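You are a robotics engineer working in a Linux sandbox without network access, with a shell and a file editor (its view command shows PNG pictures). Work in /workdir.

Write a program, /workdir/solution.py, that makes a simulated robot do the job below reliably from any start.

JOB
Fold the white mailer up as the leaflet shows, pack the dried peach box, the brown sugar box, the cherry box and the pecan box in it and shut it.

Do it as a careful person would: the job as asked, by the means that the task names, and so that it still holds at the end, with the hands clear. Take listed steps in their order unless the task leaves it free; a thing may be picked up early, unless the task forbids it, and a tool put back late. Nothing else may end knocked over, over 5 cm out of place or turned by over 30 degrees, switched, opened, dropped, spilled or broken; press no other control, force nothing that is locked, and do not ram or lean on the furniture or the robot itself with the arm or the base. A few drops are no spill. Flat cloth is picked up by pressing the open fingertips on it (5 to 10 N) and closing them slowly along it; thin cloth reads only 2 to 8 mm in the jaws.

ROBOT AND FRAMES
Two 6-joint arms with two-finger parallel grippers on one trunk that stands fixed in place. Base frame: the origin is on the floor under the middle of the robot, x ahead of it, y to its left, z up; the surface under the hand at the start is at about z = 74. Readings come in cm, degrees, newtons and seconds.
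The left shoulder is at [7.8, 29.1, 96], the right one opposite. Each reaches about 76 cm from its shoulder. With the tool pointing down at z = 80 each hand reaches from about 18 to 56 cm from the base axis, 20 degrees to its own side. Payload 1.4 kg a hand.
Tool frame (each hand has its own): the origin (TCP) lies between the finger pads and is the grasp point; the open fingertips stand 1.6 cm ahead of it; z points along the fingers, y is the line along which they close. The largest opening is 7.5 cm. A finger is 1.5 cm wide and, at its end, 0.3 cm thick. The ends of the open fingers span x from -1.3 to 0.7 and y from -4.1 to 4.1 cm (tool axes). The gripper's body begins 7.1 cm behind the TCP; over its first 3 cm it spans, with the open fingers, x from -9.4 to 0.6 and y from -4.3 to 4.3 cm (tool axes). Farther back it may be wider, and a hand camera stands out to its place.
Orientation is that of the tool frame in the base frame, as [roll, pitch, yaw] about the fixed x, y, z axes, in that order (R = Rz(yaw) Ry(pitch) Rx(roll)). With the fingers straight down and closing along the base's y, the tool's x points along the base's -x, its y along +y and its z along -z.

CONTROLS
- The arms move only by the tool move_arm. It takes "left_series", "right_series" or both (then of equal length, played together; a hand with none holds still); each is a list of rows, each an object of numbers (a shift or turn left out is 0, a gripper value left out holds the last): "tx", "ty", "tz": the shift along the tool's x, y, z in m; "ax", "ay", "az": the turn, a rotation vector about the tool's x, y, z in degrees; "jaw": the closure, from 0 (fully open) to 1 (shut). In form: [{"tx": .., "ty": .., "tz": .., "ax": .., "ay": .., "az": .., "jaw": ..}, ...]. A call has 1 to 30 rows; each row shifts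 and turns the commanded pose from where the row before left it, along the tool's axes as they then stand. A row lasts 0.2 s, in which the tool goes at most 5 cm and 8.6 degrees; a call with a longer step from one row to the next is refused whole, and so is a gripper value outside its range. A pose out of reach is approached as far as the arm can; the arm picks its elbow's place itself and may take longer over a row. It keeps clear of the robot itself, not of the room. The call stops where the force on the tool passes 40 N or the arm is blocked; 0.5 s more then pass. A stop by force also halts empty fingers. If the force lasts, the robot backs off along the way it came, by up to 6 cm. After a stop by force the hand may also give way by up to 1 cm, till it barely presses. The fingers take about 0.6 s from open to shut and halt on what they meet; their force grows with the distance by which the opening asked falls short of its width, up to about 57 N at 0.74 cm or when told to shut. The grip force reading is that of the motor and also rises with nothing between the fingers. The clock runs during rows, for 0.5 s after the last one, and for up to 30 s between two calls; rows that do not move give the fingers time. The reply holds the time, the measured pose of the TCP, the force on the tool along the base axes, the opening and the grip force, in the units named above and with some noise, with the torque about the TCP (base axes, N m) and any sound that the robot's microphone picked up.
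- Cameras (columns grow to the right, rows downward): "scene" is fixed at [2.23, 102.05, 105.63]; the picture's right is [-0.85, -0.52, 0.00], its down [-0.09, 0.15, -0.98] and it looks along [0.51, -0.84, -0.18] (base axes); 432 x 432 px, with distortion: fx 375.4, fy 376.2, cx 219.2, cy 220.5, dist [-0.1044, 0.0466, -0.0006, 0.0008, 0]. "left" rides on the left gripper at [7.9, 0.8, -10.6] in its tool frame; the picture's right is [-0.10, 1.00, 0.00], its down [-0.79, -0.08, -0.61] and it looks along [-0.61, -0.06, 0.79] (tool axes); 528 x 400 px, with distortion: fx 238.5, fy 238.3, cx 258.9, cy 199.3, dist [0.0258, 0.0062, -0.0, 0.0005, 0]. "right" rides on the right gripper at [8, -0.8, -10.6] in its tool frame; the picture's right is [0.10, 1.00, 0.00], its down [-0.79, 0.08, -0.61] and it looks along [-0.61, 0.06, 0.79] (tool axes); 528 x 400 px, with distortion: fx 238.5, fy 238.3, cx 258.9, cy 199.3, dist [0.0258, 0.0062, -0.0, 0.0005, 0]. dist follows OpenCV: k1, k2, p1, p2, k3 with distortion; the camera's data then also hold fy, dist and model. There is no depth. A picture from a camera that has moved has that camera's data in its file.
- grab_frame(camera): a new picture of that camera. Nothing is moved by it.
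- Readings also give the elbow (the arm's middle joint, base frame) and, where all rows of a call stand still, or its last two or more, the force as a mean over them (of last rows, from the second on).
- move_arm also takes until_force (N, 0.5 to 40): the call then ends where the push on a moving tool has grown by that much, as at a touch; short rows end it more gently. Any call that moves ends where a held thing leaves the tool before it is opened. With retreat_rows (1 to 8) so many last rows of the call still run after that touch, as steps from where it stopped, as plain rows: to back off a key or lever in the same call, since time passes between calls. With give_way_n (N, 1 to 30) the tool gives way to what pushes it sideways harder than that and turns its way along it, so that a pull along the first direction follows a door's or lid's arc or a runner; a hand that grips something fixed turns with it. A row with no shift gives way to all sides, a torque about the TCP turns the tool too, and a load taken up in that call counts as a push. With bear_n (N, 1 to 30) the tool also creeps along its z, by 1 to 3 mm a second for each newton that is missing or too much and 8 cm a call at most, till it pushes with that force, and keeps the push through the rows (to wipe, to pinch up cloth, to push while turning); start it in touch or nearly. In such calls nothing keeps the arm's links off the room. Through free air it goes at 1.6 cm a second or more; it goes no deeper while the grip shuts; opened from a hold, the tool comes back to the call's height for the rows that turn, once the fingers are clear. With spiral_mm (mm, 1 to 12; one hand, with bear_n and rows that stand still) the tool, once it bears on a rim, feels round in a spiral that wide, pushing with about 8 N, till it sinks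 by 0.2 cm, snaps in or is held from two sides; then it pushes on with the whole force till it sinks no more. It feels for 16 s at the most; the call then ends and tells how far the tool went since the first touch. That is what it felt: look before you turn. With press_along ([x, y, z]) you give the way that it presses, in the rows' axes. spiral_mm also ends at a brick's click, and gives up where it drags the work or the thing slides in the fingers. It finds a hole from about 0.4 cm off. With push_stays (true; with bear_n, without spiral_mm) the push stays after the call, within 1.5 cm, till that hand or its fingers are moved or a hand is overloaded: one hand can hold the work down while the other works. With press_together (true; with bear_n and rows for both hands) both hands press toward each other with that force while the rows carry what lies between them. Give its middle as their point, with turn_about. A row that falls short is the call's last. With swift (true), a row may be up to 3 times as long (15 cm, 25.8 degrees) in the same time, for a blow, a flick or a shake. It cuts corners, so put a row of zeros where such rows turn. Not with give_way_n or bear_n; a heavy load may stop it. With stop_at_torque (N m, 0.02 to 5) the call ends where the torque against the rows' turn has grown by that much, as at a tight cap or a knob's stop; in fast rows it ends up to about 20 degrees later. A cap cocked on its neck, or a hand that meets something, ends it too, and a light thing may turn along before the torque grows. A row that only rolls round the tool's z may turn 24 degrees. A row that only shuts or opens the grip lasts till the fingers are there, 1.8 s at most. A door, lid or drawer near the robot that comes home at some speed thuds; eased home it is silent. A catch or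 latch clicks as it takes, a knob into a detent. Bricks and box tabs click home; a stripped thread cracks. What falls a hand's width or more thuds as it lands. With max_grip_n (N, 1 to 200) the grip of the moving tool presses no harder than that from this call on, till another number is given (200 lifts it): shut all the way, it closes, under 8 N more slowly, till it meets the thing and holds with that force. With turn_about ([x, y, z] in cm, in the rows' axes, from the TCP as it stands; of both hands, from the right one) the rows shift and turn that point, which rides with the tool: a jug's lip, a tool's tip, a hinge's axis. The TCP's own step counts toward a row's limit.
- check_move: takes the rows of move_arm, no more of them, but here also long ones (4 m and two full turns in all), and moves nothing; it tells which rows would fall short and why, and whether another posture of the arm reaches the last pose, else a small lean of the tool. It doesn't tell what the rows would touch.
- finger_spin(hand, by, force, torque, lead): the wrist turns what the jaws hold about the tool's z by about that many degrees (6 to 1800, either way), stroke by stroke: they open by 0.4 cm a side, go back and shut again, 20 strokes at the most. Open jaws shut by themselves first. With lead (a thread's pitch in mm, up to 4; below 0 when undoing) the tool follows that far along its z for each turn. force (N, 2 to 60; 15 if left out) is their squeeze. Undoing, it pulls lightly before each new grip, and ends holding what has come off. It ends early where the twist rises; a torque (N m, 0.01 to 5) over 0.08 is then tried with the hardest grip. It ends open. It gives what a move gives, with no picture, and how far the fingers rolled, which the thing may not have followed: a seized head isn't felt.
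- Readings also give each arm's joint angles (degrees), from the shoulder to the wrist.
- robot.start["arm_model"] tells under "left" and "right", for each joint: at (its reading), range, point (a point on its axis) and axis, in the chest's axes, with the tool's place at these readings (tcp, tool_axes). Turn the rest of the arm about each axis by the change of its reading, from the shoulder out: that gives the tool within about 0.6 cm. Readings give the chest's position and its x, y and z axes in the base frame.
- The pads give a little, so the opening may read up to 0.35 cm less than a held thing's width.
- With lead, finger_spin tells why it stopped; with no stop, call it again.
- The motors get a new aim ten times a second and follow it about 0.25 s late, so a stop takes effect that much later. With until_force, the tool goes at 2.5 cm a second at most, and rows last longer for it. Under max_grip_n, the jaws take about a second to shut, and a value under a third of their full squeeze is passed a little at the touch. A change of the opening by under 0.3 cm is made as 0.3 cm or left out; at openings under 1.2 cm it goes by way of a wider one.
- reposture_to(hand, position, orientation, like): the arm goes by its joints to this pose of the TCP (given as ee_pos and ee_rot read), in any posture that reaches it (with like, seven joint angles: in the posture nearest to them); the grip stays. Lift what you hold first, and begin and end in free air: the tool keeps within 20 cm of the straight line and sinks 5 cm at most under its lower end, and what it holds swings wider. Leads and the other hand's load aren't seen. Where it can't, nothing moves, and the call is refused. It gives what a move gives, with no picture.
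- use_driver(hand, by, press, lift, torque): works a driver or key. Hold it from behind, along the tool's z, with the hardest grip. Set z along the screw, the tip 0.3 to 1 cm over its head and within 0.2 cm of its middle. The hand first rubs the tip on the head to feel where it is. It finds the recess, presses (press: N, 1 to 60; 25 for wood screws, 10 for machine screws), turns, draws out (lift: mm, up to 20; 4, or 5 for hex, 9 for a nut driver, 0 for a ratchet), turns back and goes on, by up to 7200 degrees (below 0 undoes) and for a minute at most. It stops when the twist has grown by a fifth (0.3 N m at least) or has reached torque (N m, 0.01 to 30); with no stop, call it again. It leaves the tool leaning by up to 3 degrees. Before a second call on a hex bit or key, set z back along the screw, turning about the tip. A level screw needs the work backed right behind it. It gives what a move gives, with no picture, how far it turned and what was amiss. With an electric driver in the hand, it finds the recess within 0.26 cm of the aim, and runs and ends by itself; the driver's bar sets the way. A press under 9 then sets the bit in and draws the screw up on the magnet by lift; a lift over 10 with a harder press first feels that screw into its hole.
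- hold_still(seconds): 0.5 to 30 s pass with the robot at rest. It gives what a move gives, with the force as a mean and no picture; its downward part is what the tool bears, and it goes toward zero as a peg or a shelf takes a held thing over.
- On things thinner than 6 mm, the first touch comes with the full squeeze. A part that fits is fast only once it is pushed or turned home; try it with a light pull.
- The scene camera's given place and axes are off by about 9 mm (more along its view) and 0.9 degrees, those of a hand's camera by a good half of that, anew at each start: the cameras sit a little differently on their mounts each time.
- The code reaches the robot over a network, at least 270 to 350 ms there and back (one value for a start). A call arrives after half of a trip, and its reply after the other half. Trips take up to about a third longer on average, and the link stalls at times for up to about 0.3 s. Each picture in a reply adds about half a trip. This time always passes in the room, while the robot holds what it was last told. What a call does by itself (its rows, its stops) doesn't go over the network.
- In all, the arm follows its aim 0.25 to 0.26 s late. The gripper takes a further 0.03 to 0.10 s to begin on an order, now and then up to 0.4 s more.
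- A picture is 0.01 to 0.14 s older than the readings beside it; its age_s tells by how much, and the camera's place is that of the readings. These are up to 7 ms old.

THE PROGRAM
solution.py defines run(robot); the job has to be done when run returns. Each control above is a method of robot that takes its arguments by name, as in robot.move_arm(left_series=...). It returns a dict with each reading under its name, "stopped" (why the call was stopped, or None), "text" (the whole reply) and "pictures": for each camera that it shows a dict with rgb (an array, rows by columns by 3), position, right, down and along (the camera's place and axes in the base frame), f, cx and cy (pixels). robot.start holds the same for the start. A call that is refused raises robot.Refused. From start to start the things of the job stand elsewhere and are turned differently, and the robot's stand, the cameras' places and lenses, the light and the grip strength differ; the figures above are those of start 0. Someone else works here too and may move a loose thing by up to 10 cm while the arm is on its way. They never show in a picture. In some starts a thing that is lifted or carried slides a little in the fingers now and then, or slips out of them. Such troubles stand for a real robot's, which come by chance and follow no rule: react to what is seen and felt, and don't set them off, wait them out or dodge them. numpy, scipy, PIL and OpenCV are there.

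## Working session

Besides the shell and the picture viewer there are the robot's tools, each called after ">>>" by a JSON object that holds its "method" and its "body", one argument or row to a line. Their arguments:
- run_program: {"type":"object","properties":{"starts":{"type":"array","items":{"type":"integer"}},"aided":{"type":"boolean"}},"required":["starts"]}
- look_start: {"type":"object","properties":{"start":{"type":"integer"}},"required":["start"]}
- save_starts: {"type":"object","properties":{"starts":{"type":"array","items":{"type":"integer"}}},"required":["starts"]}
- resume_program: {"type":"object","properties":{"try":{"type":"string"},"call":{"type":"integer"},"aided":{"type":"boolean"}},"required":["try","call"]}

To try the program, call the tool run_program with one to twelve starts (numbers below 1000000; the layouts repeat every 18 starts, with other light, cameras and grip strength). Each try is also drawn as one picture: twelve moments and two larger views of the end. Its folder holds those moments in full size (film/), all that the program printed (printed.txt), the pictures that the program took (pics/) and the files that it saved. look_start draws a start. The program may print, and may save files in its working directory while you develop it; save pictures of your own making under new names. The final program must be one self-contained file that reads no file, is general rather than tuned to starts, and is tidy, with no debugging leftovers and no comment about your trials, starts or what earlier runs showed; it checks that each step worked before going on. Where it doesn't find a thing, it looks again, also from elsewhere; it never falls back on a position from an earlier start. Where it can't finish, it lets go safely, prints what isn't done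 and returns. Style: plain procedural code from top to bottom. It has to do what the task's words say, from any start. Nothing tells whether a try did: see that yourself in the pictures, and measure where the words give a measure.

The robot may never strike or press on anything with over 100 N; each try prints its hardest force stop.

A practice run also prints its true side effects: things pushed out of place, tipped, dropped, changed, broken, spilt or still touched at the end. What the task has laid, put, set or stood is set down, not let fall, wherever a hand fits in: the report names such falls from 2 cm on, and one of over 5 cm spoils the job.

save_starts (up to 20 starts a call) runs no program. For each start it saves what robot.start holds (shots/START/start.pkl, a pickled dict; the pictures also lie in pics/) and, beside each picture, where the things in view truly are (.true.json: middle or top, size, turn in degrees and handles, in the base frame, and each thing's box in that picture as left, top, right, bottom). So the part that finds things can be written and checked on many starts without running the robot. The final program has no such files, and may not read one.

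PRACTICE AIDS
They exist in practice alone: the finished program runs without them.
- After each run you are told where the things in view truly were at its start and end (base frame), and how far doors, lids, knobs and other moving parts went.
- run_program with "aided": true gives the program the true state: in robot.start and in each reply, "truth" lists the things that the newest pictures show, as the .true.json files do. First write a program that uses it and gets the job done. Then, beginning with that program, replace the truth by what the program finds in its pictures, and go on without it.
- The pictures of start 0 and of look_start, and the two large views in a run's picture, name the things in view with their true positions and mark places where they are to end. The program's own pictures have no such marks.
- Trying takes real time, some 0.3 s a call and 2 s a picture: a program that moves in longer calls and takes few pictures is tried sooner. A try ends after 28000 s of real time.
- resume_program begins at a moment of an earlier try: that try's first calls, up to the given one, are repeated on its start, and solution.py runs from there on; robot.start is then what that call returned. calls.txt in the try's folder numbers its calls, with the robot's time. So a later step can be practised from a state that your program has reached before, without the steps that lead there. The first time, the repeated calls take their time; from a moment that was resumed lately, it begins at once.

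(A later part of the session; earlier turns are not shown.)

```bash
cd /workdir && cat src/c_mailer.py src/d_calib.py
```

```text
# ---------------------------------------------------------------- the mailer
# Its frame lies in the middle of its floor, on the table, with x toward the lid and y to the left.

HALF = .14  # half the card's thickness
DEPTH, WIDTH, HEIGHT, LID, FLAP = 6.15, 9.83, 7.3, 12.0, 6.67  # depth and width count from the middle


def panel_table():
    """For each panel: the panel that it hangs on, a point and the axis of its crease, and its outline when flat."""
    def both_sides(points):
        return points + [(x, -y) for x, y in points[::-1]]

    def both_ends(points):
        return points + [(-x, y) for x, y in points[::-1]]

    notch = [(-12.7, -.7), (-12.43, 0), (-12.7, .7)]
    flap = [(25.45, 8.27), (29.82, 8.27), (30.97, 7.96), (31.81, 7.12), (32.12, 5.97)]
    table = {'floor': (None, (0, 0), (1, 0), both_sides([(-6.15, 9.83), (6.15, 9.83)])),
             'front': ('floor', (-6.15, 0), (0, 1), both_sides([(-13.43, 1), (-13.43, 9.5), (-6.15, 9.5)]) + notch),
             'back': ('floor', (6.15, 0), (0, -1), both_sides([(6.15, 9.5), (13.45, 9.5)])),
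             'lid': ('back', (13.45, 0), (0, -1), both_sides([(13.45, 8.8), (25.45, 8.8)])),
             'flap': ('lid', (25.45, 0), (0, -1), both_sides(flap))}
    ear = [(6.4, 9.5), (6.4, 14.85), (6.8, 15.22), (11.65, 15.22), (13.03, 12.75), (13.2, 9.5)]
    inner = [(5.87, 17.82), (5.6, 24.88), (4.3, 24.88), (4.2, 25.2), (2.2, 25.2), (2.1, 24.88)]
    wing = [(13.75, 8.66), (13.85, 9.8), (14.25, 10.9), (15, 12), (16, 13.05), (17.2, 14.1), (18.7, 15.11),
            (22.5, 15.11), (24.75, 8.66)]
    for side, sign in SIDE.items():
        for name, parent, outline in (('front ear', 'front', [(-x, y) for x, y in ear]),
                                      ('back ear', 'back', ear),
                                      ('outer', 'floor', both_ends([(6.29, 9.83), (6.29, 17.13)])),
                                      ('top', side + ' outer', both_ends([(6.1, 17.13), (5.87, 17.82)])),
                                      ('inner', side + ' top', both_ends(inner)),
                                      ('wing', 'lid', wing)):
            outline = [(x, sign * y) for x, y in outline]
            table[f'{side} {name}'] = (parent, outline[0], (sign, 0), outline)
    return table


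PANELS = panel_table()
MAILER = dict.fromkeys(['x', 'y', 'yaw', *PANELS], 0.0)  # where it lies, and the angle of each crease


def frame(state):
    return np.array([state['x'], state['y'], TABLE]), rot_z(state['yaw'])


def panel_poses(state):
    """Shifts and rotations that take each panel from the flat blank to where it is."""
    origin, rotation = frame(state)
    poses = {None: (origin + HALF * UP, rotation)}
    for name, (parent, crease, axis, _) in PANELS.items():
        fold = rot_x(axis[0] * state[name]) if axis[0] else rot_y(axis[1] * state[name])
        crease = np.array([*crease, 0.0])
        shift, rotation = poses[parent]
        poses[name] = shift + rotation @ (crease - fold @ crease), rotation @ fold
    return np.array([poses[name][0] for name in PANELS]), np.array([poses[name][1] for name in PANELS])


def base_push(hand, push):
    """Turns a force, or a force and a torque, from the mailer's frame into the robot's."""
    push, axes = np.r_[push, np.zeros(6)], frame(MAILER)[1] @ mirror(hand)
    return np.r_[axes @ push[:3], SIDE[hand] * axes @ push[3:6]]


def at(hand, point, attitude, tip=TIP, push=None, **more):
    """A waypoint that puts a point of the fingers (tip) on a point in the mailer's frame.

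    The attitude is the hand's turn from pointing straight down. All is written for the left hand.
    """
    origin, axes = frame(MAILER)
    axes = axes @ mirror(hand)
    rotation = axes @ attitude @ DOWN @ mirror(hand)
    position = origin + axes @ point - rotation @ mirror(hand) @ tip
    return way((position, rotation), push=None if push is None else base_push(hand, push), **more)


def press(hand, push, rows=3):
    return way(push=base_push(hand, push), rows=rows)


def where(hand, tip=TIP):
    """Where a point of the fingers is now, in the terms of at()."""
    origin, axes = frame(MAILER)
    position, rotation = present_pose(hand)
    return mirror(hand) @ axes.T @ (position + rotation @ mirror(hand) @ tip - origin)


def leaning(pitch=0, roll=0, spin=0):
    """An attitude: the hand spun about itself, then leant out to its own side (roll) and toward the robot (pitch)."""
    return rot_y(-pitch) @ rot_x(-roll) @ rot_z(spin)


def over_table(hand, x, y, z, pitch, roll, spin, **more):
    """A waypoint in the robot's frame, written for the left hand, with z counted from the table."""
    rotation = mirror(hand) @ leaning(pitch, roll, spin) @ DOWN @ mirror(hand)
    return way((mirror(hand) @ [x, y, TABLE + z], rotation), **more)


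# ---------------------------------------------------------------- pictures

def project(view, points, camera=None):
    """Pixels of points in the robot's frame."""
    position, axes = camera or view.camera
    local = (np.asarray(points, float) - position) @ axes
    flat = np.clip(local[..., :2] / np.maximum(local[..., 2:], .5), -4, 4)
    radius = np.minimum((flat ** 2).sum(-1, keepdims=True), 2.5)
    return flat * (1 + view.bend[0] * radius + view.bend[1] * radius ** 2) * view.focus + view.centre


def on_level(view, pixels, height):
    """The points, at a height above the table, that pixels show."""
    seen = flat = (pixels - view.centre) / view.focus
    for _ in range(4):
        radius = (flat ** 2).sum(-1, keepdims=True)
        flat = seen / (1 + view.bend[0] * radius + view.bend[1] * radius ** 2)
    rays = np.c_[flat, np.ones(len(flat))] @ view.camera[1].T
    return view.camera[0] + rays * (TABLE + height - view.camera[0][2]) / np.minimum(rays[:, 2:], -.05)


def sample(image, pixels):
    return map_coordinates(image, [pixels[..., 1], pixels[..., 0]], order=1)


def free_pixels(view):
    """1 where the picture is not filled by the robot itself, else 0."""
    free = np.zeros(view.rgb.shape[:2], np.float32)
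    free[2:330, 2:-2] = 1
    for hand, (tool, width) in view.hands.items():
        parts = [[(x, y, z) for x in (-9.6, .9) for y in (-4.7, 4.7) for z in (-5.5, -9)]]
        for sign in (1, -1):
            parts.append([(x, sign * (width / 2 + y), z) for x, z, thick in
                          ((.8, 1.8, .5), (-.7, 1.8, .5), (-9.2, -5, 2.8), (.8, -5, 2.8), (.8, -1.2, 1.7))
                          for y in (-.2, thick)])
        if hand != view.hand:
            parts.append([(x, y, z) for x in (-8, 11) for y in (-3, 3) for z in (-9.5, -13.5)])
        for part in parts:
            points = tool[0] + np.array(part) @ tool[1].T
            if ((points - view.camera[0]) @ view.camera[1][:, 2]).min() > 1:
                cv2.fillConvexPoly(free, cv2.convexHull(project(view, points).astype(np.int32)), 0)
        links = [*skeleton(hand, inverse(hand, tool))[2][1:5], tool[0] + tool[1] @ [-CRANK, 0, -10]]
        for point in through(links, 8):
            depth = (point - view.camera[0]) @ view.camera[1][:, 2]
            if depth > 12:
                cv2.circle(free, project(view, point).astype(int).tolist(), int(4.5 * view.focus[0] / depth), 0, -1)
    return cv2.erode(free, np.ones((5, 5)))


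def develop(view):
    """Works out, with the present calibration, where a picture was taken and what in it is white card."""
    view.hands = {hand: (true_pose(hand, joints, sense, ARM[hand].errors, torques), width)
                  for hand, (joints, sense, torques, width) in view.readings.items()}
    arm = ARM[view.hand]
    view.camera = true_camera(view.hands[view.hand][0], arm.mount, arm.errors)
    view.free = free_pixels(view)
    view.card = np.clip((view.tint - arm.white + .26) / .12, -1, 1) * view.free
    return view


def photograph(hand):
    picture = LINK.robot.grab_frame(camera=hand)['pictures'][hand]
    camera, mount = camera_pose(picture), ARM[hand].mount
    rotation = camera[1] @ mount[1].T
    readings = {}
    for each, pose in ((hand, (camera[0] - rotation @ mount[0], rotation)), (OTHER[hand], read_pose(OTHER[hand]))):
        joints = inverse(each, pose)
        readings[each] = joints, ARM[each].sense, weight_torques(each, joints), opening(each)
    dev_view(hand, picture, readings)  #D
    return make_view(hand, picture, readings)


def make_view(hand, picture, readings):
    rgb = cv2.GaussianBlur(np.asarray(picture['rgb'], np.float32), (0, 0), .6)
    tint = cv2.GaussianBlur(np.log((rgb[..., 2] + 3) / (rgb[..., 0] + 3)), (0, 0), .6)
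    return develop(SimpleNamespace(hand=hand, rgb=rgb, tint=tint, readings=readings, bend=picture['dist'][:2],
                                   focus=np.array([picture['f'], picture['fy']]),
                                   centre=np.array([picture['cx'], picture['cy']])))


# ---------------------------------------------------------------- calibration on the flat blank

ASIDE = (30, 40, 24, 0, 10, 0)
CALIBRATION_POSES = [(30, 17, 12, 15, 10, -50), (40, 17, 9, 20, 45, -95), (40, 16, 9, -15, 45, -85),
                     (47, 21, 17, -10, 20, -110), (45, 13, 15, 5, -20, -95), (35, 7, 9, 35, 25, -30),
                     (27, 3, 15, -10, -10, -10), (40, -7, 17, -5, 10, 70), (46, 21, 14, -15, 40, 65),
                     (36, 16, 13, 10, 40, 105)]
STRAIGHT_EDGES = [(-13.43, 1.5, -13.43, 9), (-13.18, 10, -13.05, 12.3), (-12.8, 13.16, -11.86, 14.84),
                  (-11.3, 15.22, -7.3, 15.22), (-6.29, 15.6, -6.29, 16.9), (-5.87, 17.8, -5.62, 24.4),
                  (-1.6, 24.88, 1.6, 24.88), (5.62, 24.4, 5.87, 17.8), (6.29, 16.9, 6.29, 15.6),
                  (7.3, 15.22, 11.3, 15.22), (11.86, 14.84, 12.8, 13.16), (19.1, 15.11, 22.2, 15.11),
                  (22.7, 14.52, 24.55, 9.23), (26, 8.27, 29.6, 8.27), (32.12, 5.6, 32.12, 0)]


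def blank_outline():
    """Points on the straight edges of the flat blank, and their outward normals."""
    points, normals = [], []
    for x0, y0, x1, y1 in STRAIGHT_EDGES:
        length = np.hypot(x1 - x0, y1 - y0)
        for point in np.linspace((x0, y0, 0), (x1, y1, 0), max(3, int(length / .4))):
            for hand in HANDS:
                points.append(mirror(hand) @ point)
                normals.append(mirror(hand) @ [y0 - y1, x1 - x0, 0] / length)
    return np.array(points), np.array(normals)


def spot_blank(views):
    """A rough place of the flat blank, by matching its shape against the table as seen from above."""
    grid = np.dstack([*np.mgrid[-15:85:.5, -62:62:.5], np.full((200, 248), TABLE)])
    plan = sum(sample(view.card, project(view, grid)) * np.minimum(1, 30 / norm(grid - view.camera[0])) ** 3
               for view in views).astype(np.float32)
    best = (-np.inf,)
    for yaw in range(-66, 67, 3):
        shape = np.zeros((145, 145), np.float32)
        for *_, outline in PANELS.values():
            corners = np.array(outline) @ rot_z(yaw)[:2, :2].T * 2 + 72
            cv2.fillPoly(shape, [corners[:, ::-1].round().astype(np.int32)], 1)
        scores = cv2.matchTemplate(plan, 2 * shape - cv2.dilate(shape, np.ones((9, 9))), cv2.TM_CCORR)
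        _, score, _, (column, line) = cv2.minMaxLoc(scores)
        best = max(best, (score, *grid[line + 72, column + 72, :2], yaw))
    return dict(zip(('x', 'y', 'yaw'), best[1:]))


def trace_blank(view, place):
    """Finds the blank's outline in a picture. Returns its points, with their pixels and the normals there."""
    def shifted(change):
        return camera[0] + change[:3], turned(change[3:]) @ camera[1]

    def misses(change):
        return ((project(view, points[good], shifted(change)) - found[good]) * across[good]).sum(1)

    origin, axes = frame(place)
    camera = axes.T @ (view.camera[0] - origin), axes.T @ view.camera[1]
    points, normals = blank_outline()
    for span in (24, 16, 10, 6, 3, 3):
        points[:, 2] = np.where(((camera[0] - points) * normals).sum(1) > 0, 0, 2 * HALF)
        pixels = project(view, points, camera)
        across = (project(view, points + .05 * np.cross(normals, UP), camera) - pixels)[:, ::-1] * [1, -1]
        across /= norm(across)[:, None] + 1e-9
        offsets = np.arange(-span - 3, span + 3.01, .25)
        lines = pixels[:, None] + offsets[:, None] * across[:, None]
        blue, card = sample(view.rgb[..., 2], lines), sample(view.card, lines)
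        drop = blue[:, 9:-15] - blue[:, 15:-9]
        strength = drop * ((card[:, :-24] > .3) & (card[:, 24:] < -.3))
        peak = np.clip(strength.argmax(1), 2, drop.shape[1] - 3)
        before, top, after = (drop[np.arange(len(peak)), peak + i] for i in (-2, 0, 2))
        offset = offsets[12 + peak] + .5 * np.clip((after - before) / np.maximum(4 * top - 2 * before - 2 * after, 1e-6), -1, 1)
        found = pixels + offset[:, None] * across
        good = (strength.max(1) > 8) & (abs(offset) < span)
        change = least_squares(lambda x: np.r_[misses(x), x * (1 if span > 5 else .1)], np.zeros(6),
                               loss='cauchy', f_scale=span / 6).x
        close = abs(misses(change)) < .5
        camera = shifted(change)
    return points[good][close], found[good][close], across[good][close]


def fingertip_pixels(views, tips):
    """Where the dark fingertips are in pictures that show them against changing backgrounds."""
    image = np.percentile([view.rgb[..., 0] for view in views], 75, axis=0).astype(np.float32)
    pixels = []
    for left, top in project(views[0], tips, ARM[views[0].hand].mount).astype(int) - [24, 20]:
        patch = cv2.resize(image[top:top + 48, left:left + 48], None, fx=4, fy=4, interpolation=cv2.INTER_CUBIC)
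        dark = patch < (np.percentile(patch[-30:], 15) + np.percentile(patch[:40], 15)) / 2
        _, labels, sizes, _ = cv2.connectedComponentsWithStats(dark.astype(np.uint8))
        finger = labels == 1 + sizes[1:, cv2.CC_STAT_AREA].argmax()
        end = np.argmax(finger.sum(1) >= 10)
        pixels.append([left + (np.nonzero(finger[:end + 8])[1].mean() + .5) / 4 - .5, top + end / 4 - .5])
    return np.array(pixels)


def solve_calibration(views):
    """Fits the errors of both arms and the blank's place. Returns the share of the pictures that agree with them."""
    def unpack(x):
        return dict(zip(HANDS, USUAL_ERRORS + x[3:].reshape(2, -1) * ERROR_SPREAD)), dict(zip(place, x[:3]))

    def outline_misses(x):
        errors, blank = unpack(x)
        origin, axes = frame(blank)
        for view, (points, pixels, across) in traces:
            joints, sense, torques, _ = view.readings[view.hand]
            tool = true_pose(view.hand, joints, sense, errors[view.hand], torques)
            camera = true_camera(tool, ARM[view.hand].mount, errors[view.hand])
            yield ((project(view, origin + points @ axes.T, camera) - pixels) * across).sum(1)

    def tip_misses(x):
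        for hand, errors in unpack(x)[0].items():
            camera = true_camera((np.zeros(3), np.eye(3)), ARM[hand].mount, errors)
            yield (project(own[hand][0], tips, camera) - tip_pixels[hand]).ravel()

    def misses(x):
        return np.concatenate([x[3:], *(2 * m for m in tip_misses(x)), *(.4 * m for m in outline_misses(x))])

    own = {hand: [view for view in views if view.hand == hand] for hand in HANDS}
    tips = np.array([[.57, -3.92, 1.6], [.57, 3.92, 1.6], [.57, 0, 1.6]])
    tip_pixels = {hand: np.r_[fingertip_pixels(own[hand][::2], tips[:2]), fingertip_pixels(own[hand][1::2], tips[2:])]
                  for hand in HANDS}
    for hand in HANDS:
        ARM[hand].white = np.median(np.concatenate(
            [view.tint[(view.card > 0) & (view.rgb[..., 0] < 245) & (view.rgb[..., 2] > 60)] for view in own[hand]]))
    place = spot_blank([develop(view) for view in views])
    x = np.r_[list(place.values()), np.zeros(2 * len(USUAL_ERRORS))]
    for rough in (True, False):
        traces = [(view, trace_blank(develop(view), spot_blank([view]) if rough else MAILER)) for view in views]
        for scale in (8, 2) if rough else (2,):
            x = least_squares(misses, x, loss='cauchy', f_scale=scale, max_nfev=15).x
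        errors, blank = unpack(x)
        MAILER.update(blank)
        for hand in HANDS:
            ARM[hand].errors = errors[hand]
        note('cal ' + ' '.join(f'{len(m)}/{np.median(abs(m)):.1f}' for m in outline_misses(x)) + f' tips {abs(np.array(list(tip_misses(x)))).max():.1f} x {abs(x[3:]).max():.1f}')  #D
    return np.mean([len(m) > 40 and np.median(abs(m)) < .7 for m in outline_misses(x)])


def stand_aside():
    move({hand: swing(hand, over_table(hand, *ASIDE)) for hand in HANDS})


def calibrate():
    """Looks at the flat blank from many postures, to learn what each arm's readings miss."""
    stand_aside()
    views = []
    for hand in HANDS:
        for i, pose in enumerate(CALIBRATION_POSES):
            go(hand, *swing(hand, over_table(hand, *pose, width=0 if i % 2 else OPEN)), way(rows=2))
            views.append(photograph(hand))
        go(hand, *swing(hand, over_table(hand, *ASIDE)))
    if solve_calibration(views) < .8:
        raise Trouble('the pictures of the flat mailer do not agree')
```

```bash
cd /workdir && cat src/e_goods.py src/dev.py x1.py lab.py dry.py
```

```text
# ---------------------------------------------------------------- finding the boxes

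# Length, width and height of each box, and how red and how green the rim round its label is.
GOODS = {'dried peach box': ((8.0, 5.2, 2.4), (.89, .46)), 'brown sugar box': ((8.0, 5.2, 2.4), (.45, .19)),
         'cherry box': ((6.8, 4.6, 2.1), (.65, .07)), 'pecan box': ((6.8, 4.6, 2.1), (.1, .27))}
RIM, LABEL = .2, .75  # how far from the edge of a box's top they are looked for


def rim_colour(view, size, place, top):
    """The colour of a box's rim against its label, in terms that glare does not change."""
    ring = np.array([(a, b, 0) for s in (1, -1) for t in np.linspace(-.7, .7, 8) for a, b in ((s, t), (t, s))])
    colours = []
    for inset in (RIM, LABEL):
        pixels = project(view, ring * (np.divide(size, 2) - inset) @ rot_z(place[2]).T + [*place[:2], TABLE + top])
        colours.append([np.median(sample(view.rgb[..., i], pixels)) + 1 for i in range(3)])
    red, green, blue = np.divide(*colours)
    return np.array([red - blue, green - blue]) / max(1 - blue, .05)


def spot_box(view, name, near, radius, base=0.0):
    """Looks for a box's label within a radius. Returns how clear it is (0 if not seen) and its x, y and yaw."""
    size, colour = GOODS[name]
    step, turn = (.2, 5) if radius > 3 else (.1, 2)
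    reach = int((radius + 5) / step)
    grid = np.dstack([*np.mgrid[-reach:reach + 1, -reach:reach + 1] * step, np.zeros((2 * reach + 1,) * 2)])
    pixels = project(view, grid + [*near[:2], TABLE + base + size[2]])
    plan = np.dstack([np.log(sample(view.rgb[..., 2], pixels) + 8), sample(view.free, pixels)])
    found = []
    for yaw in range(0, 180, turn):
        image = cv2.warpAffine(plan, cv2.getRotationMatrix2D((reach, reach), -yaw, 1), plan.shape[:2])
        sides = []
        for axis in (0, 1):
            length = int(.36 * size[1 - axis] / step) * 2 + 1
            strips = cv2.blur(image, (1, length) if axis else (length, 1))
            for sign in (1, -1):
                label, rim = (np.roll(strips, sign * round((size[axis] / 2 - inset) / step), axis)
                              for inset in (LABEL, RIM))
                sides.append((label[..., 0] - rim[..., 0]) * (rim[..., 1] > .9))
        _, score, _, (column, line) = cv2.minMaxLoc(np.min(sides, axis=0))
        found.append((score, *(near[:2] + (rot_z(yaw) @ grid[line, column])[:2]), yaw))
    for score, *place in sorted(found, reverse=True):
        shade = rim_colour(view, size, place, base + size[2])
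        likeliest = min(GOODS, key=lambda other: norm(shade - GOODS[other][1]))
        if score > .15 and name == likeliest and norm(shade - colour) < .2:
            return spot_box(view, name, place, 1, base) if radius > 3 else (score, np.array(place))
    return 0, None




# ================= development only
import pickle, copy, traceback, time
np.set_printoptions(precision=2, suppress=True, linewidth=200)
DEV = SimpleNamespace(out=[], views=[], snaps={}, calls=0, truth={}, shown={}, dry=False, q={}, log=[])
SHORT = {'front': 'F', 'back': 'B', 'lid': 'L', 'flap': 'T'}; LONG = {'front wall': 'front', 'back wall': 'back', 'lid': 'lid', 'tuck flap': 'flap'}
for s_ in HANDS:
    for n_, m_, a_ in (('front ear', 'front ear', 'fe'), ('back ear', 'back ear', 'be'), ('outer wall', 'outer', 'O'), ('wall top', 'top', 't'), ('inner wall', 'inner', 'I'), ('lid wing', 'wing', 'W')):
        SHORT[f'{s_} {m_}'] = s_[0] + a_; LONG[f'{s_} {n_}'] = f'{s_} {m_}'
def take_truth(r):
    t = r.get('truth') or []; t = t if isinstance(t, list) else t['things']; T = {x['name'].replace('white mailer ', ''): x for x in t}; out = {}
    for n, x in T.items():
        if n in LONG: out[LONG[n]] = x['now']
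        if n.endswith(' box'): out[n] = (*x['centre'], x['yaw'], x['tilt'])
    for n, off, turn in (('left outer wall', (0, 9.83, 0), 0), ('right outer wall', (0, -9.83, 0), 180), ('front wall', (-6.15, 0, 0), -90), ('back wall', (6.15, 0, 0), 90)):
        if n in T:
            y = (np.degrees(np.arctan2(T[n]['axis'][1], T[n]['axis'][0])) + turn + 180) % 360 - 180; c = T[n]['pivot'] - rot_z(y) @ off; out.update(x=c[0], y=c[1], yaw=y, z=c[2])
    if 'white mailer' in T: m = T['white mailer']; out.update(x=m['centre'][0], y=m['centre'][1], z=m['centre'][2]); out.setdefault('yaw', m['yaw'] + 90)
    DEV.fresh = out; DEV.truth.update(out)
class Spy:
    def __init__(s, robot): s.robot = robot; s.start = robot.start; s.Refused = robot.Refused; take_truth(robot.start)
    def __getattr__(s, n):
        def f(**k):
            r = getattr(s.robot, n)(**k); DEV.calls += 1; take_truth(r); DEV.heard = getattr(DEV, 'heard', '') + ' '.join(l for l in r.get('text', '').splitlines() if 'heard' in l)
            DEV.log.append((DEV.calls, n, {a: b for a, b in r.items() if a not in ('pictures', 'truth')}, dict(DEV.fresh), {h: dict(vars(ARM[h])) for h in HANDS})); return r
        return f
def fmt(v, d=1): return '(' + ' '.join(f'{x:.{d}f}' for x in v) + ')'
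def note(s, *hs):
    T = DEV.truth; M = frame(MAILER)[1]
    for n, a in SHORT.items():
        if abs(T.get(n, 0) - DEV.shown.get(n, 0)) > .9: s += f' {a}={T[n]:.0f}'; DEV.shown[n] = T[n]
    if 'x' in T:
        m = np.array([T['x'], T['y'], T['z'] - 74.1, T['yaw'] / 5])
        if abs(m - DEV.shown.get('m', 0)).max() > .25: s += ' M' + fmt(m * [1, 1, 1, 5]); DEV.shown['m'] = m
    for h in hs: s += f" {h[0]}{fmt(where(h))} e{fmt(mirror(h) @ M.T @ (present_pose(h)[0] - ARM[h].pose[0]))} F{fmt(mirror(h) @ M.T @ felt_force(h), 0)}" + (f' w{opening(h)}' if opening(h) > .05 else '')
    DEV.out.append(f"{DEV.calls} {s} {getattr(DEV, 'heard', '')}"); DEV.heard = ''
def snap(name):
    DEV.snaps[DEV.calls] = copy.deepcopy(dict(name=name, arm={h: vars(ARM[h]) for h in HANDS}, mailer=MAILER, reply={a: b for a, b in LINK.reply.items() if a != 'pictures'}, truth=DEV.truth, more={k: globals()[k] for k in ('PLACES', 'PACKED') if k in globals()})); note('== ' + name)
def dev_view(hand, picture, readings):
    DEV.views.append(dict(call=DEV.calls, hand=hand, picture=picture, readings=readings, truth=dict(DEV.truth), fresh=dict(DEV.fresh), mailer=dict(MAILER)))
def dev_joints(hand, joints, pose): DEV.q[hand] = joints; DEV.dry and DEV.dry.joints(hand, joints, pose)
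def dev_tracks(tracks): DEV.dry and DEV.dry.tracks(tracks)
def restore(robot, run, call):
    import glob
    s = pickle.load(open(glob.glob(f'/workdir/runs/{run}*/log.pkl')[0], 'rb'))['snaps'][call]
    for h in HANDS: vars(ARM[h]).update(s['arm'][h])
    MAILER.update(s['mailer']); LINK.robot = robot; LINK.reply = s['reply']; DEV.calls = call; DEV.truth.update(s['truth'])
    for k, v in s['more'].items(): globals()[k] = v
    return s['name']
real_run = globals().get('run')
def run(robot):
    t0 = time.time(), time.process_time()
    try: (globals().get('main') or real_run)(Spy(robot))
    except Exception as e:
        DEV.out.append(f'EXC {DEV.calls} {repr(e)[:200]} ' + '>'.join(f'{x.name}:{x.lineno}' for x in traceback.extract_tb(e.__traceback__)[1:]))
    DEV.out.append(f'END real {time.time() - t0[0]:.0f} cpu {time.process_time() - t0[1]:.0f}')
    if DEV.dry: return
    pickle.dump(dict(views=DEV.views, snaps=DEV.snaps, log=DEV.log, arm={h: vars(ARM[h]) for h in HANDS}), open('log.pkl', 'wb')); open('o.txt', 'w').write('\n'.join(DEV.out) + '\n')
SURVEY = [(42, 42, 26, 5, 0, -90), (46, 18, 26, 15, 0, -90), (42, 30, 24, 25, 0, 0)]
def main(robot):
    connect(robot)
    try: calibrate()
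    except Trouble as e: note(str(e))
    note('blank ' + fmt([MAILER[k] for k in ('x', 'y', 'yaw')]))
    for p in SURVEY:
        move({h: swing(h, over_table(h, *p, width=0)) for h in HANDS}); [photograph(h) for h in HANDS]
    snap('surveyed')
import glob
exec(''.join(open(f).read() for f in sorted(glob.glob('src/[a-z]_*.py'))+['src/dev.py']))
from mont import mont
def load(run): 
    L=pickle.load(open(glob.glob(f'runs/{run}/log.pkl')[0],'rb'))
    for h in HANDS: vars(ARM[h]).update(L['arm'][h])
    return L
def runs(pat): return [d.split('/')[1] for p in pat.split() for d in sorted(glob.glob(f'runs/{p}*/log.pkl'))]
def V(v): return make_view(v['hand'],v['picture'],v['readings'])
import pickle,sys,runpy,numpy as np
from types import SimpleNamespace as NS
from scipy.spatial.transform import Rotation as Rot
from scipy.spatial.distance import cdist
G=runpy.run_path('solution.py')['run'].__globals__; S=NS(**G); DEV=S.DEV
def hull(w):
    P=np.array([[x,s*y,z] for s in (1,-1) for x,y,z in ((.6,w/2+.3,1.6),(-.5,w/2+.3,1.6),(-9,w/2+2.4,-5.3),(.6,w/2+2.4,-5.3),(-9.4,4.3,-6.3),(.6,4.3,-6.3),(-9.4,4.3,-8.5),(.6,4.3,-8.5),(-7.2,2.8,-20),(-1.6,2.8,-20))])
    return np.r_[np.unique(((P[:,None]+P)/2).reshape(-1,3),axis=0),[[x,y,z] for x in (4,7,10.6) for y in (-2.2,2.2) for z in (-10,-13)]]
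def balls(h,P,w):
    _,_,pts,ax=S.skeleton(h,S.inverse(h,P)); t=np.linspace(0,1,9)[:,None]; X=hull(w)@P[1].T+P[0]
    Y=np.r_[pts[2]+t*(pts[3]-pts[2]),pts[3]+t[::4]*(pts[4]-pts[3]),pts[4]+S.SIDE[h]*ax[4]*7*t[::4]]
    return np.r_[X,Y],np.r_[np.zeros(len(X)),np.full(len(Y),3.3)]
seen={}
def say(kind,val,txt=''):
    import traceback
    k=kind+' '+'>'.join(f'{x.name}:{x.lineno}' for x in traceback.extract_stack() if 'solution' in x.filename and x.name not in ('run','main','move','go','command_for','dev_joints','dev_tracks','attempt','<lambda>'))
    if k not in seen or val<seen[k][0]: seen[k]=(round(val,1),txt)
class R:
    class Refused(Exception): pass
    def __init__(s): s.start=pickle.load(open('shots/2/start.pkl','rb'))
    def joints(s,h,q,P):
        m=S.margin(h,S.forward(h,q)) if S.margin(h,P)>0 else S.margin(h,P)
        if m<3: say('REACH',m,f'{h} {q.round()}')
        X=hull(S.ARM[h].width)@P[1].T+P[0]; low=X[X[:,2]<77.2]
        if len(low) and abs(low[:,1]).max()>30 and 'low' in sys.argv: say('LOW',-abs(low[:,1]).max(),low[abs(low[:,1]).argmax()])
        if X[:,0].max()>57: say('FAR',-X[:,0].max(),X[X[:,0].argmax()])
    def tracks(s,T):
        for i in range(max(map(len,T.values()))):
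            P={h:T[h][min(i,len(T[h])-1)] if h in T else (S.ARM[h].command,S.ARM[h].width) for h in S.HANDS}; B={h:balls(h,*P[h]) for h in P}; a,b=B.values()
            d=(cdist(a[0],b[0])-a[1][:,None]-b[1]).min()
            if d<1.6: say('ARMS',d,i)
            for h in T:
                X=B[h][0]; d=(np.hypot(np.maximum(X[:,0]-15,0),np.maximum(abs(X[:,2]-84.5)-3,0)))[B[h][1]==0].min()
                if d<1.8: say('SLAB',d,f'{h} {i}')
    def reply(s,**k):
        d=dict(s.start,stopped=None,text='heard: click' if 0 else '')
        for h,q in DEV.q.items():
            p,Q=S.forward(h,q); d[h+'_ee_pos']=list(p); d[h+'_ee_rot']=list(Rot.from_matrix(Q).as_euler('xyz',degrees=True))
        return d
    def __getattr__(s,n): return s.reply
DEV.dry=R(); G['solve_calibration']=lambda v:1; G['photograph']=lambda h:NS(readings={h:[DEV.q[h]]}); G['require']=lambda *a:0
S.run(DEV.dry)
for k,v in seen.items(): print(k,*v)
print('\n'.join(l for l in DEV.out if 'EXC' in l or 'END' in l),DEV.calls)
```

```bash
cd /workdir && cat prim.py
```

```text
UP=np.array([0,0,1.])
def wing(B,L,Wd,psi,s=7.0,d=3.2,F=0):
    Q=Ry(-(F+B+L)); p=np.array([-6.15,0,.14])+Ry(-F)@[12.3,0,0]+Ry(-F-B)@[7.3,0,0]+Q@[s,8.66,0]; Q=Q@Rx(Wd)
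    return p+Q@[0,d,0],Q@Rz(-psi)@Rx(-90)
def chain(O,d,r,x=0): return np.array([x,9.83,.14])+Rx(O)@[0,7.3,0]+Rx(O+d/2)@[0,.69,0]+Rx(O+d)@[0,r,-.14]
def rise(h,dz): return W(ARM[h].pose[0]+dz*UP)
def drag(c,yaw):
    R=Rz(-70); P=np.array([-1,19.5,.3])
    move(**{h:[at(h,P+9*UP,R,w=0),at(h,P+UP,R),at(h,P,R,n=3),push(h,-6*UP,4)] for h in SIDE})
    aim=np.array([*c,74.]),Rz(yaw); cc,MM=BOX['c'],BOX['M']
    for it in range(3):
        d=aim[0]-BOX['c']; Q=aim[1]@BOX['M'].T
        if np.linalg.norm(d)<.5 and abs(rvec(Q)[2])<1.5: break
        cc=cc+d; MM=Q@MM; BOX.update(c=cc,M=MM)
        move(**{h:at(h,P,R,n=8,F=flip(h)@MM.T@d/np.linalg.norm(d)*3.5+[0,0,-6]) for h in SIDE}); note('drag')
    move(**{h:[at(h,where(h),R,F=0,n=2),at(h,P+9*UP,R)] for h in SIDE}); note('dragged')
def hold(h,p,R,f=14,lat=(0,0),z=5,w=0): do(h,at(h,[*p,z],R,w=w),at(h,[*p,1.3],R,v=1.5),at(h,[*p,.3],R,n=3),push(h,[0,0,-3],3),push(h,[*lat,-f],5))
def unhold(h,z=4): do(h,push(h,0),rise(h,z))
def pry(h,edge,inward,R,tip,r,top,f=5,lift=2):
    edge=np.array([*edge,0.]); u=np.array([*inward,0.]); z=UP; ax=np.cross(z,u); o=other(h); Fo=ARM[o].F[:3]
    do(h,at(h,edge-.8*u+4*z,R,tip,w=0),at(h,edge-.8*u+z,R,tip,n=3),at(h,edge-.8*u,R,tip,n=3),push(h,-3*z,3),at(h,edge,R,tip,n=3,F=3*u-3.5*z))
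    for lat,dn in ((6,4),(8,4),(8,2.7),(8,1.4),(8,0)):
        do(h,push(h,lat*u-dn*z)); note(f'touch{dn}',h)
        if (where(h,tip)-edge)@u>-.45: break
    p=where(h,tip)*[1,1,0]
    do(h,at(h,p,R,tip,n=2,F=u-4.5*z),W(n=1))
    move(**{h:push(h,f*u-5*z,5),o:W(F=Fo-BOX['M']@flip(h)@u*max(f-6,0),n=5)}); note('load',h)
    p0=where(h,tip)*[1,1,0]
    do(h,*[at(h,p0+r*u-rv(ax*a)@u*r,R,tip,F=rv(ax*a)@(f*u+(min(a/10,1)*(lift+2)-2)*z),n=1) for a in np.r_[0:16:1.6,np.linspace(16,top,8)]]); note('pry',h)
    p=where(h,tip); move(**{h:[at(h,p,R,tip,F=0,n=3),at(h,edge-1.5*u+p[2]*z,R,tip)],o:W(F=Fo,n=3)}); note('free')
def carry(h,c,yaw,ks):
    c0=BOX['c']; y0=rvec(BOX['M'])[2]; ws=[]
    for t,(p,R) in zip(np.linspace(0,1,len(ks)),ks):
        BOX.update(c=c0+t*(np.r_[c,74]-c0),M=Rz(y0+t*(yaw-y0))); ws.append(at(h,p,R,F=0,n=1))
    do(h,*ws)
PSI=12
def tilted(t,F,Wd=40):
    p,R=wing(0,0,Wd,PSI,F=F); e=np.array([-13.43,0,0]); return e+Ry(-t)@(p-e),Ry(-t)@R
def back_wall(h):
    o=other(h)
    hold(o,(15,3),Rx(-30)@Ry(-10))
    R=Ry(-12); do(h,at(h,[20,17,6],R)); grab(h)
    pry(h,(20.3,15.1),(0,-1),R,(.5,-.25,1.6),6.45,45,5,2)
    p,R=wing(0,0,40,PSI)
    do(h,at(h,p+[0,5,3],R,w=5),at(h,p+[0,4,.6],R),at(h,p+[0,0,.6],R,n=4)); note('scoop',h)
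    do(h,at(h,p,R,w=0,n=5)); note('grip',h); grab('scene')
    H=Rx(-30)@Rz(-90); unhold(o,6); do(o,at(o,[-3,8,11],H))
    do(h,*[at(h,*tilted(t,0),n=1) for t in range(2,15,2)])
    carry(h,(40,0),0,[tilted(t,0) for t in np.linspace(14,32,14)]); B=dict(BOX); note('tilt',h); BOX.update(B)
    do(o,at(o,[-9.3,0,6],H))
    move(**{o:[at(o,[-9.3,0,2.8],H,n=3),at(o,[-9,0,.3],H,F=-5*UP,n=6),push(o,-14*UP,5)],h:[W(n=3),at(h,*tilted(0,38),n=6)]}); note('pinned',o); BOX.update(B)
    do(h,*[at(h,*wing(3,0,40,PSI,F=a),F=Ry(-a)@[0,0,1],n=1) for a in range(40,77,4)]); note('front',h); BOX.update(B)
    do(h,*[at(h,*wing(0,0,40,PSI,F=a),F=0,n=1) for a in range(72,31,-5)]); note('half',h); BOX.update(B)
    H=Ry(-15)@H; unhold(o,6); do(o,at(o,[-4,0,5],H),at(o,[-3,0,2.8],H,n=3))
    move(**{o:[at(o,[-3,0,.3],H,F=-7*UP,n=8),push(o,[2.5,0,-17],5)],h:[at(h,*wing(48*t,4*t,40-6*t,PSI,F=32-32*t),F=0,n=1) for t in np.arange(1,11)/10]}); note('floor',o,h); grab(h)
    K=[(48,4,34,0,0,0),(62,-6,28,-4,1.5,40),(85,-24,22,-5.5,-3,45),(105,-40,20,-6,-6,40),(120,-53,20,-5,-8,28),(135,-66,20,-3.5,-10,14),(150,-79,20,-2,-13,0),(166,-93,20,-1,-17,-10),(125,-62,22,0,-2,0)]
    for a,b in zip(K,K[1:]):
        do(h,*[at(h,*wing(*k[:3],PSI),F=[k[3],0,k[4],0,k[5],0],n=1) for k in np.linspace(a,b,6)[1:]]); note(f'{b[:2]}',h)
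        if b[0]==166: wait(20)
    do(h,*[at(h,*wing(*k,PSI),F=0,n=1) for k in np.linspace((125,-62,22),(96,-52,25),6)]); note('back',h)
    release(h,4); do(h,at(h,*wing(96,-52,25,PSI,d=9))); grab('scene'); note('free')
    do(h,at(h,[2,22,14],Rx(-40)@Rz(-40))); unhold(o,3); note('away')
arc=lambda a,r,y:np.array([-6.15,y,.14])+Ry(a)@[-r,0,-.14]
def front_wall(h):
    o=other(h); Y=5; tip=(.3,.25,1.6); P=lambda a,f,r=5.6:at(h,arc(a,r,Y),Ry(min(0,max(a-110,-18)))@Rx(-40)@Rz(-90),tip,F=Ry(a)@[0,0,f],n=1)
    R=Rx(-30)@Rz(-90); do(h,at(h,[-13,10,9],R,w=0))
    hold(o,(2.2,4.5),Ry(-2)@Rx(-42)@Rz(-90),15,(-1.5,0),3); grab(h)
    do(h,dict(P(25,0,8.5),n=None),P(20,0,7),P(30,1,6.3),*[P(a,3) for a in range(40,136,8)],*[P(a,(a-120)/3.3) for a in range(138,167,4)],W(n=2)); note('over',h); wait(1.5); note('waited',h)
    do(h,P(158,8),P(152,4),P(145,2),*[P(a,0) for a in range(135,70,-8)],at(h,[-10,Y+3,11],R,tip)); note('free')
def ears(h,first=True,front=(False,True)):
    o=other(h); R=Rx(-44)@Rz(84)
    if len(front)>1:
        do(h,at(h,[-6,22,12],Rx(-25)@Rz(-45)),at(h,[-6,22,11],Rx(-30)@Rz(30)))
        first and hold(o,(0,4),Rx(-25)@Rz(-90),15,(0,-1.5),3,5.2)
    for fr in front:
        s=1 if fr else -1
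        def P(e,f,b=4.3,w=None,lean=0):
            n=np.array([s*np.cos(np.radians(e)),-np.sin(np.radians(e)),0]); p=np.array([s*(-6.15+lean+b*np.sin(np.radians(e))),9.5+b*np.cos(np.radians(e)),3])-.3*n
            w=max(0,s*p[0]+6.15-lean+np.interp(e,(90,125),(1.8,.3))) if w is None else w
            return at(h,p,R,(0,-s*(w/2+.1),1.6),w=w,F=f*n*[e<90,1,0],n=1)
        do(h,at(h,[-12.3*s,21,6],R,w=0),at(h,[-12.3*s,16,3.5],R),at(h,[-11.7*s,12.5,3.5],R,n=3)); grab(h)
        do(h,*[P(e,np.interp(e,(-30,0),(0,2))) for e in range(-45,126,10)]); note('ear',h)
        move(**{h:[P(135,1),P(145,1),P(155,0),P(166,0),W(n=3)]},max_grip_n=9); fr or wait(3); note('pinch',h)
        move(**{h:[at(h,[s*(.2-6.29),6.7,3],R,(0,s*w/2,1.6),w=w,n=1) for w in ((2.4,3.2,4,4) if fr else (2.4,3.4,4.4,5.4,6.4,7.4,7.4))]},max_grip_n=200); note('open',h)
        if fr: do(h,at(h,[-6.1,7.5,5],R,(0,2,1.6),n=3),at(h,[-5.9,9,10],R,(0,2,1.6),n=5))
        else:
            do(h,at(h,[s*-6.5,7,3],R,(0,s*3.7,1.6),n=3)); note('off',h)
            p=ARM[h].pose[0]+BOX['M']@flip(h)@[0,7,1]; do(h,W(p,v=1),W(p+BOX['M']@flip(h)@[0,7,2]))
        note('free')
def side(h):
    R=Ry(-15); tip=(.5,-.25,1.6); z=UP
    do(h,at(h,[0,27,8],R,w=0)); grab(h)
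    pry(h,(0,24.88),(0,-1),R,tip,8.7,48,5.5,1.5)
    Q=Rx(-40)@R
    do(h,at(h,[0,26.5,2],Q,tip),at(h,[0,26,.4],Q,tip,n=4),at(h,[0,22.8,.4],Q,tip,n=4)); note('under',h)
    P=lambda o,d,r,t,fy,fz,w:at(h,chain(o,d,r,-.8),Rx(-t)@R,(.5,-w/2-.2,1.6),w=w,F=[0,fy,fz],n=1)
    K=[(0,0,5.5,40,0,0,0),(14,45,5.2,40,-1,1,0),(45,48,4.8,35,-1.5,0,0),(75,52,4.6,22,-1.5,-1,7.5),(86,75,4.6,30,-1.5,-2,7.5),(88,92,4.6,38,-1.5,-3,7.5)]
    for a,b in zip(K,K[1:]):
        do(h,*[P(*k) for k in np.linspace(a,b,7)[1:]]); note(f'{b}',h)
def straddle(h,d,t,r,phi,fy,fz,tx=0,dw=0):
    a=np.array([-.8,9.75,7.44])+Rx(90+t)@[0,.69,0]+Rx(90+d)@[0,r,-.14]; n=Rx(phi)[:,1]
    w=(9.89-a[1])/n[1] if phi<=0 else ([0,9.89,7.5]-a)@n
    return at(h,a+n*w/2,Rx(phi)@Ry(-15),(.5,0,1.6),w=w-dw,F=[0,fy,fz,tx,0,0],n=1)
def clamp(h,phi,F,z=2.9,n=4): return at(h,[-.8,9.43+2.2*np.sin(np.radians(phi)),z],Rx(phi)@Ry(-15),(.5,0,1.6),w=0,F=F,n=n)
def roll(h):
    K=[(97,78,4.6,-38,-2,-3,0,0),(122,98,4.4,-26,-3,-3,0,0),(140,100,4.6,-8,-3,-5,0,0),(150,100,5,16,-3,-6,0,0),(163,100,5,18,-3,-3,10,0),(172,80,5,18,-3,-3,50,.2),(180,70,5,18,-3,-3,50,.3)]
    for a,b in zip(K,K[1:]):
        do(h,*[straddle(h,*k) for k in np.linspace(a,b,7)[1:]]); note(f'{b[0]}',h)
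    move(**{h:[clamp(h,10,[0,-3,-3,50]),clamp(h,0,[0,-3,-3,20])]},max_grip_n=15); note('flat',h)
    do(h,clamp(h,5,[0,-3,-8,80]),clamp(h,12,[0,-3,-8,80])); note('click',h)
    do(h,clamp(h,0,[0,0,-10,0])); note('hold',h)
GOODS=(('dried peach box','left',5.2,2.4,0),('brown sugar box','right',5.2,2.4,0),('cherry box','left',4.6,2.1,2.4),('pecan box','right',4.6,2.1,2.4))
def jmove(h,x): move(**{h:[W(p,R,w=x['w'],n=1) for p,R in jline(h,ARM[h].pose,(x['p'],x['R']))]})
def pack(T):
    for name,h,w,t,z in GOODS:
        g=T[name]; c=np.r_[g['centre'][:2],74.9]
        R=max((Rz(g['yaw']+k)@Ry(-2 if z else -20)@DOWN for k in (0,180)),key=lambda R:margin(ik(h,c-R@TIP,R))); p=c-R@TIP
        jmove(h,W(p+9*UP,R,w=7.5)); do(h,W(p+3*UP),W(p,v=.7)); move(**{h:W(w=0,n=5)},max_grip_n=15); note('got',h)
        do(h,rise(h,10)); P=lambda dz,**k:at(h,[0 if z else .5,3.3,.28+.9+z+dz],Ry(-2 if z else -20),**k)
        jmove(h,at(h,[-1,27,11.5],Ry(-2 if z else -20))); do(h,P(10-z),P(1.5,v=1.5),P(0,v=.4),push(h,-2*UP)); note('put',h); release(h,w+.7); do(h,rise(h,10)); do(h,at(h,[-1,27,14],Ry(-15)))
PS=48
def both(f): return move(**{h:f(h) for h in HANDS})
def lidpt(L,s,y=0,T=0,r=0): return np.array([6.15,y,7.44])+Ry(-90-L)@[s,0,0]+Ry(-90-L-T)@[r,0,-.14]
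def wings():
    L=ANG['L']+ANG['B']-90
    def G(h,L,Wd,d=4.2,off=0,back=0,**k):
        p,R=wing(90,L,Wd,PS,6.8,d); return at(h,p+R@[0,off,back],R,**k)
    off={h:4.2*np.tan(np.radians(38-ANG[h[0]+'W'])) for h in HANDS}
    both(lambda h:[G(h,L,38,8,off[h]*.8,2,w=7.5),G(h,L,38,4.2,off[h]*.8,v=1)]); note('around',*HANDS)
    move(**{h:[G(h,L,38,4.2,off[h]*.8,w=2.5,n=2),G(h,L,38,w=0,n=4),W(n=2)] for h in HANDS},max_grip_n=200); note('grip',*HANDS)
    c0=BOX['c']; M=BOX['M']; K=[(L,38,0,0,0),(-30,90,2.5,.8,-3),(0,91,7,1,-8),(20,91,11,1,-11),(39,91,13,.5,-12)]
    for a,b in zip(K,K[1:]):
        ws={h:[] for h in HANDS}
        for k in np.linspace(a,b,11)[1:]:
            BOX.update(c=c0+[k[2],0,k[3]],M=M)
            for h in HANDS: ws[h].append(G(h,k[0],k[1],F=[.5,0,.7,0,k[4],0],n=1))
        move(**ws); note(f'{b[0]}',*HANDS)
    h='right'; release(h,2); do(h,G(h,36,90,back=4),at(h,[-5,16,14],Ry(-65)),at(h,[-3,20,20],Ry(-30))); note('rfree')
def shift(c):
    G=lambda h,z,**k:at(h,[-1,9.45,z],Ry(-5),**k)
    both(lambda h:[G(h,11,w=3),G(h,5.5,v=1.5)]); move(**{h:G(h,5.5,w=0,n=4) for h in HANDS},max_grip_n=15); note('walls',*HANDS)
    BOX.update(c=np.r_[c,74.],M=np.eye(3)); both(lambda h:G(h,5.5,n=10)); note('moved',*HANDS)
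    for h in HANDS: release(h,3)
    move(**{k:[rise(k,7),at(k,[2,22,18],Ry(-5))] for k in HANDS},max_grip_n=200); grab('scene'); note('free')
def N(s,*h):
    B=dict(BOX); grab('scene'); r=ST['r']; ST['r']=dict(r,truth=LOG[-1]['r']['truth']); t=sync(); ST['r']=r; note(s+t,*h); BOX.update(B)
def fing(h,p,which,w,pitch,roll=25,**k): return at(h,p,Ry(-pitch)@Rx(-roll)@Rz(-90),(0,which*w/2,1.6),w=w,**k)
def fix():
    grab('scene'); r=ST['r']; ST['r']=dict(r,truth=LOG[-1]['r']['truth']); OUT.append(f'{len(LOG)-1} fix'+sync()); ST['r']=dict(r,truth=[])
def lower():
    h='right'; Y=3
    do(h,fing(h,[0,16,27],1,5.5,0,35),fing(h,[1.5,Y,25],1,7.5,0,35),fing(h,lidpt(33,11.3,Y)+[1,0,2],1,7.5,0),fing(h,lidpt(36,11.3,Y),1,5,0,F=[-1,0,-2],n=3)); N('on',h)
    o='left'; release(o,2); p,Q=ARM[o].pose; do(o,W(p-4*Q[:,2]),at(o,[-5,16,14],Ry(-65)),at(o,[-7,26,22],Ry(-20))); N('lfree','right')
    c=BOX['c']; ws=[]
    for t in np.linspace(0,1,12):
        BOX.update(c=c+t*([40,0,74]-c)); a=38+12*t; ws.append(fing(h,lidpt(a,11.3,Y),1,7.4*np.sin(np.radians(a))+.7,0,F=[-1,0,-4],n=1))
    do(h,*ws); N('pulled',h)
    do(h,*[fing(h,lidpt(a,11.3,Y),1,7.5,0,F=[0,0,-5],n=1) for a in range(53,78,4)]); N('down',h)
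    do(h,push(h,0),rise(h,9)); fix()
def crease():
    h='right'; o='left'
    P=lambda a,f,r=5.3,**k:fing(h,np.array([-6.15,0,7.6])+Ry(-a)@[-r,0,0],0,0,5+a*.3,35,F=Ry(-a)@[0,0,-f],**k)
    move(left=[fing(o,[3.5,14,19],0,0,0,35),fing(o,[3.5,2,11],0,0,0,35)],right=[fing(h,[-10.5,1,19],0,0,5,35)])
    do(o,fing(o,[3.5,1,7.8],0,0,0,35,F=-12*UP,n=6)); N('hold',o)
    do(h,P(-8,3,v=1.5)); N('on',h)
    for b in range(0,50,25): do(h,*[P(a,6,n=1) for a in range(b+5,b+26,5)]); N(f'{b+25}',h)
    wait(3)
    do(h,*[P(a,0,n=1) for a in range(45,10,-10)],P(0,0,9)); do(o,push(o,0),rise(o,4)); fix()
def tuck():
    h='right'; o='left'; Y=-.5
    E=lambda L,T,f,t=1.8,**k:at(h,lidpt(L,12,Y,T,6.67),Ry(-20)@Rx(-35)@Rz(-90),(0,.23+.28*t,1.6-t),w=0,F=[f,0,0],**k)
    move(left=[fing(o,[9,Y,13],0,0,0,35),fing(o,[8.3,Y,5,],0,0,0,35),fing(o,[7.3,Y,5],0,0,0,35,n=3)],right=[fing(h,[-15,Y,9],0,0,20,35),E(69,27,0,v=1)]); N('block',o,h)
    K=[(69,27,0),(64,55,2),(58,80,2),(54,100,2),(52,112,2)]
    for a,b in zip(K,K[1:]):
        move(right=[E(*k,n=1) for k in np.linspace(a,b,7)[1:]],left=push(o,[-b[2],0,0],6)); N(f'{b}',h,o)
    wait(2)
    move(right=[E(*k,n=1) for k in np.linspace(K[-1],(50,50,0),10)],left=push(o,0,7)); N('back',h,o)
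    P=lambda L,T,f,w=6,r=4.2,**k:fing(h,lidpt(L,12,Y,T,r),-1,w,38,35,F=Ry(90-L-T)@[0,0,-f],**k)
    do(h,fing(h,[-14,0,15],0,0,30,35),P(50,35,0)); N('ready',h)
    K=[(50,35,0),(50,65,0),(50,90,1),(50,115,3),(58,115,3,4.5),(68,107,2,4.5)]
    K=[(k+(6,))[:4] for k in K]
    for a,b in zip(K,K[1:]):
        move(right=[P(*k,n=1) for k in np.linspace(a,b,7)[1:]],left=push(o,[-b[2],0,0],6)); N(f'{b}',h,o)
    move(right=[P(68,100,0,6,n=4),fing(h,[-9,0,12],-1,7.5,38,35)],left=push(o,0,4)); N('off',h)
def shut():
    h='right'; o='left'
    do(o,rise(o,8),fing(o,[5,18,18],0,0,0,35))
    do(h,fing(h,[-7,1,17],0,0,10),fing(h,[-3.5,1,14],0,0,5),fing(h,[-4.5,1,7.7],0,0,5,F=-8*UP,v=1)); N('press',h)
    do(h,push(h,0),rise(h,8)); N('free'); wait(20); N('free')
```

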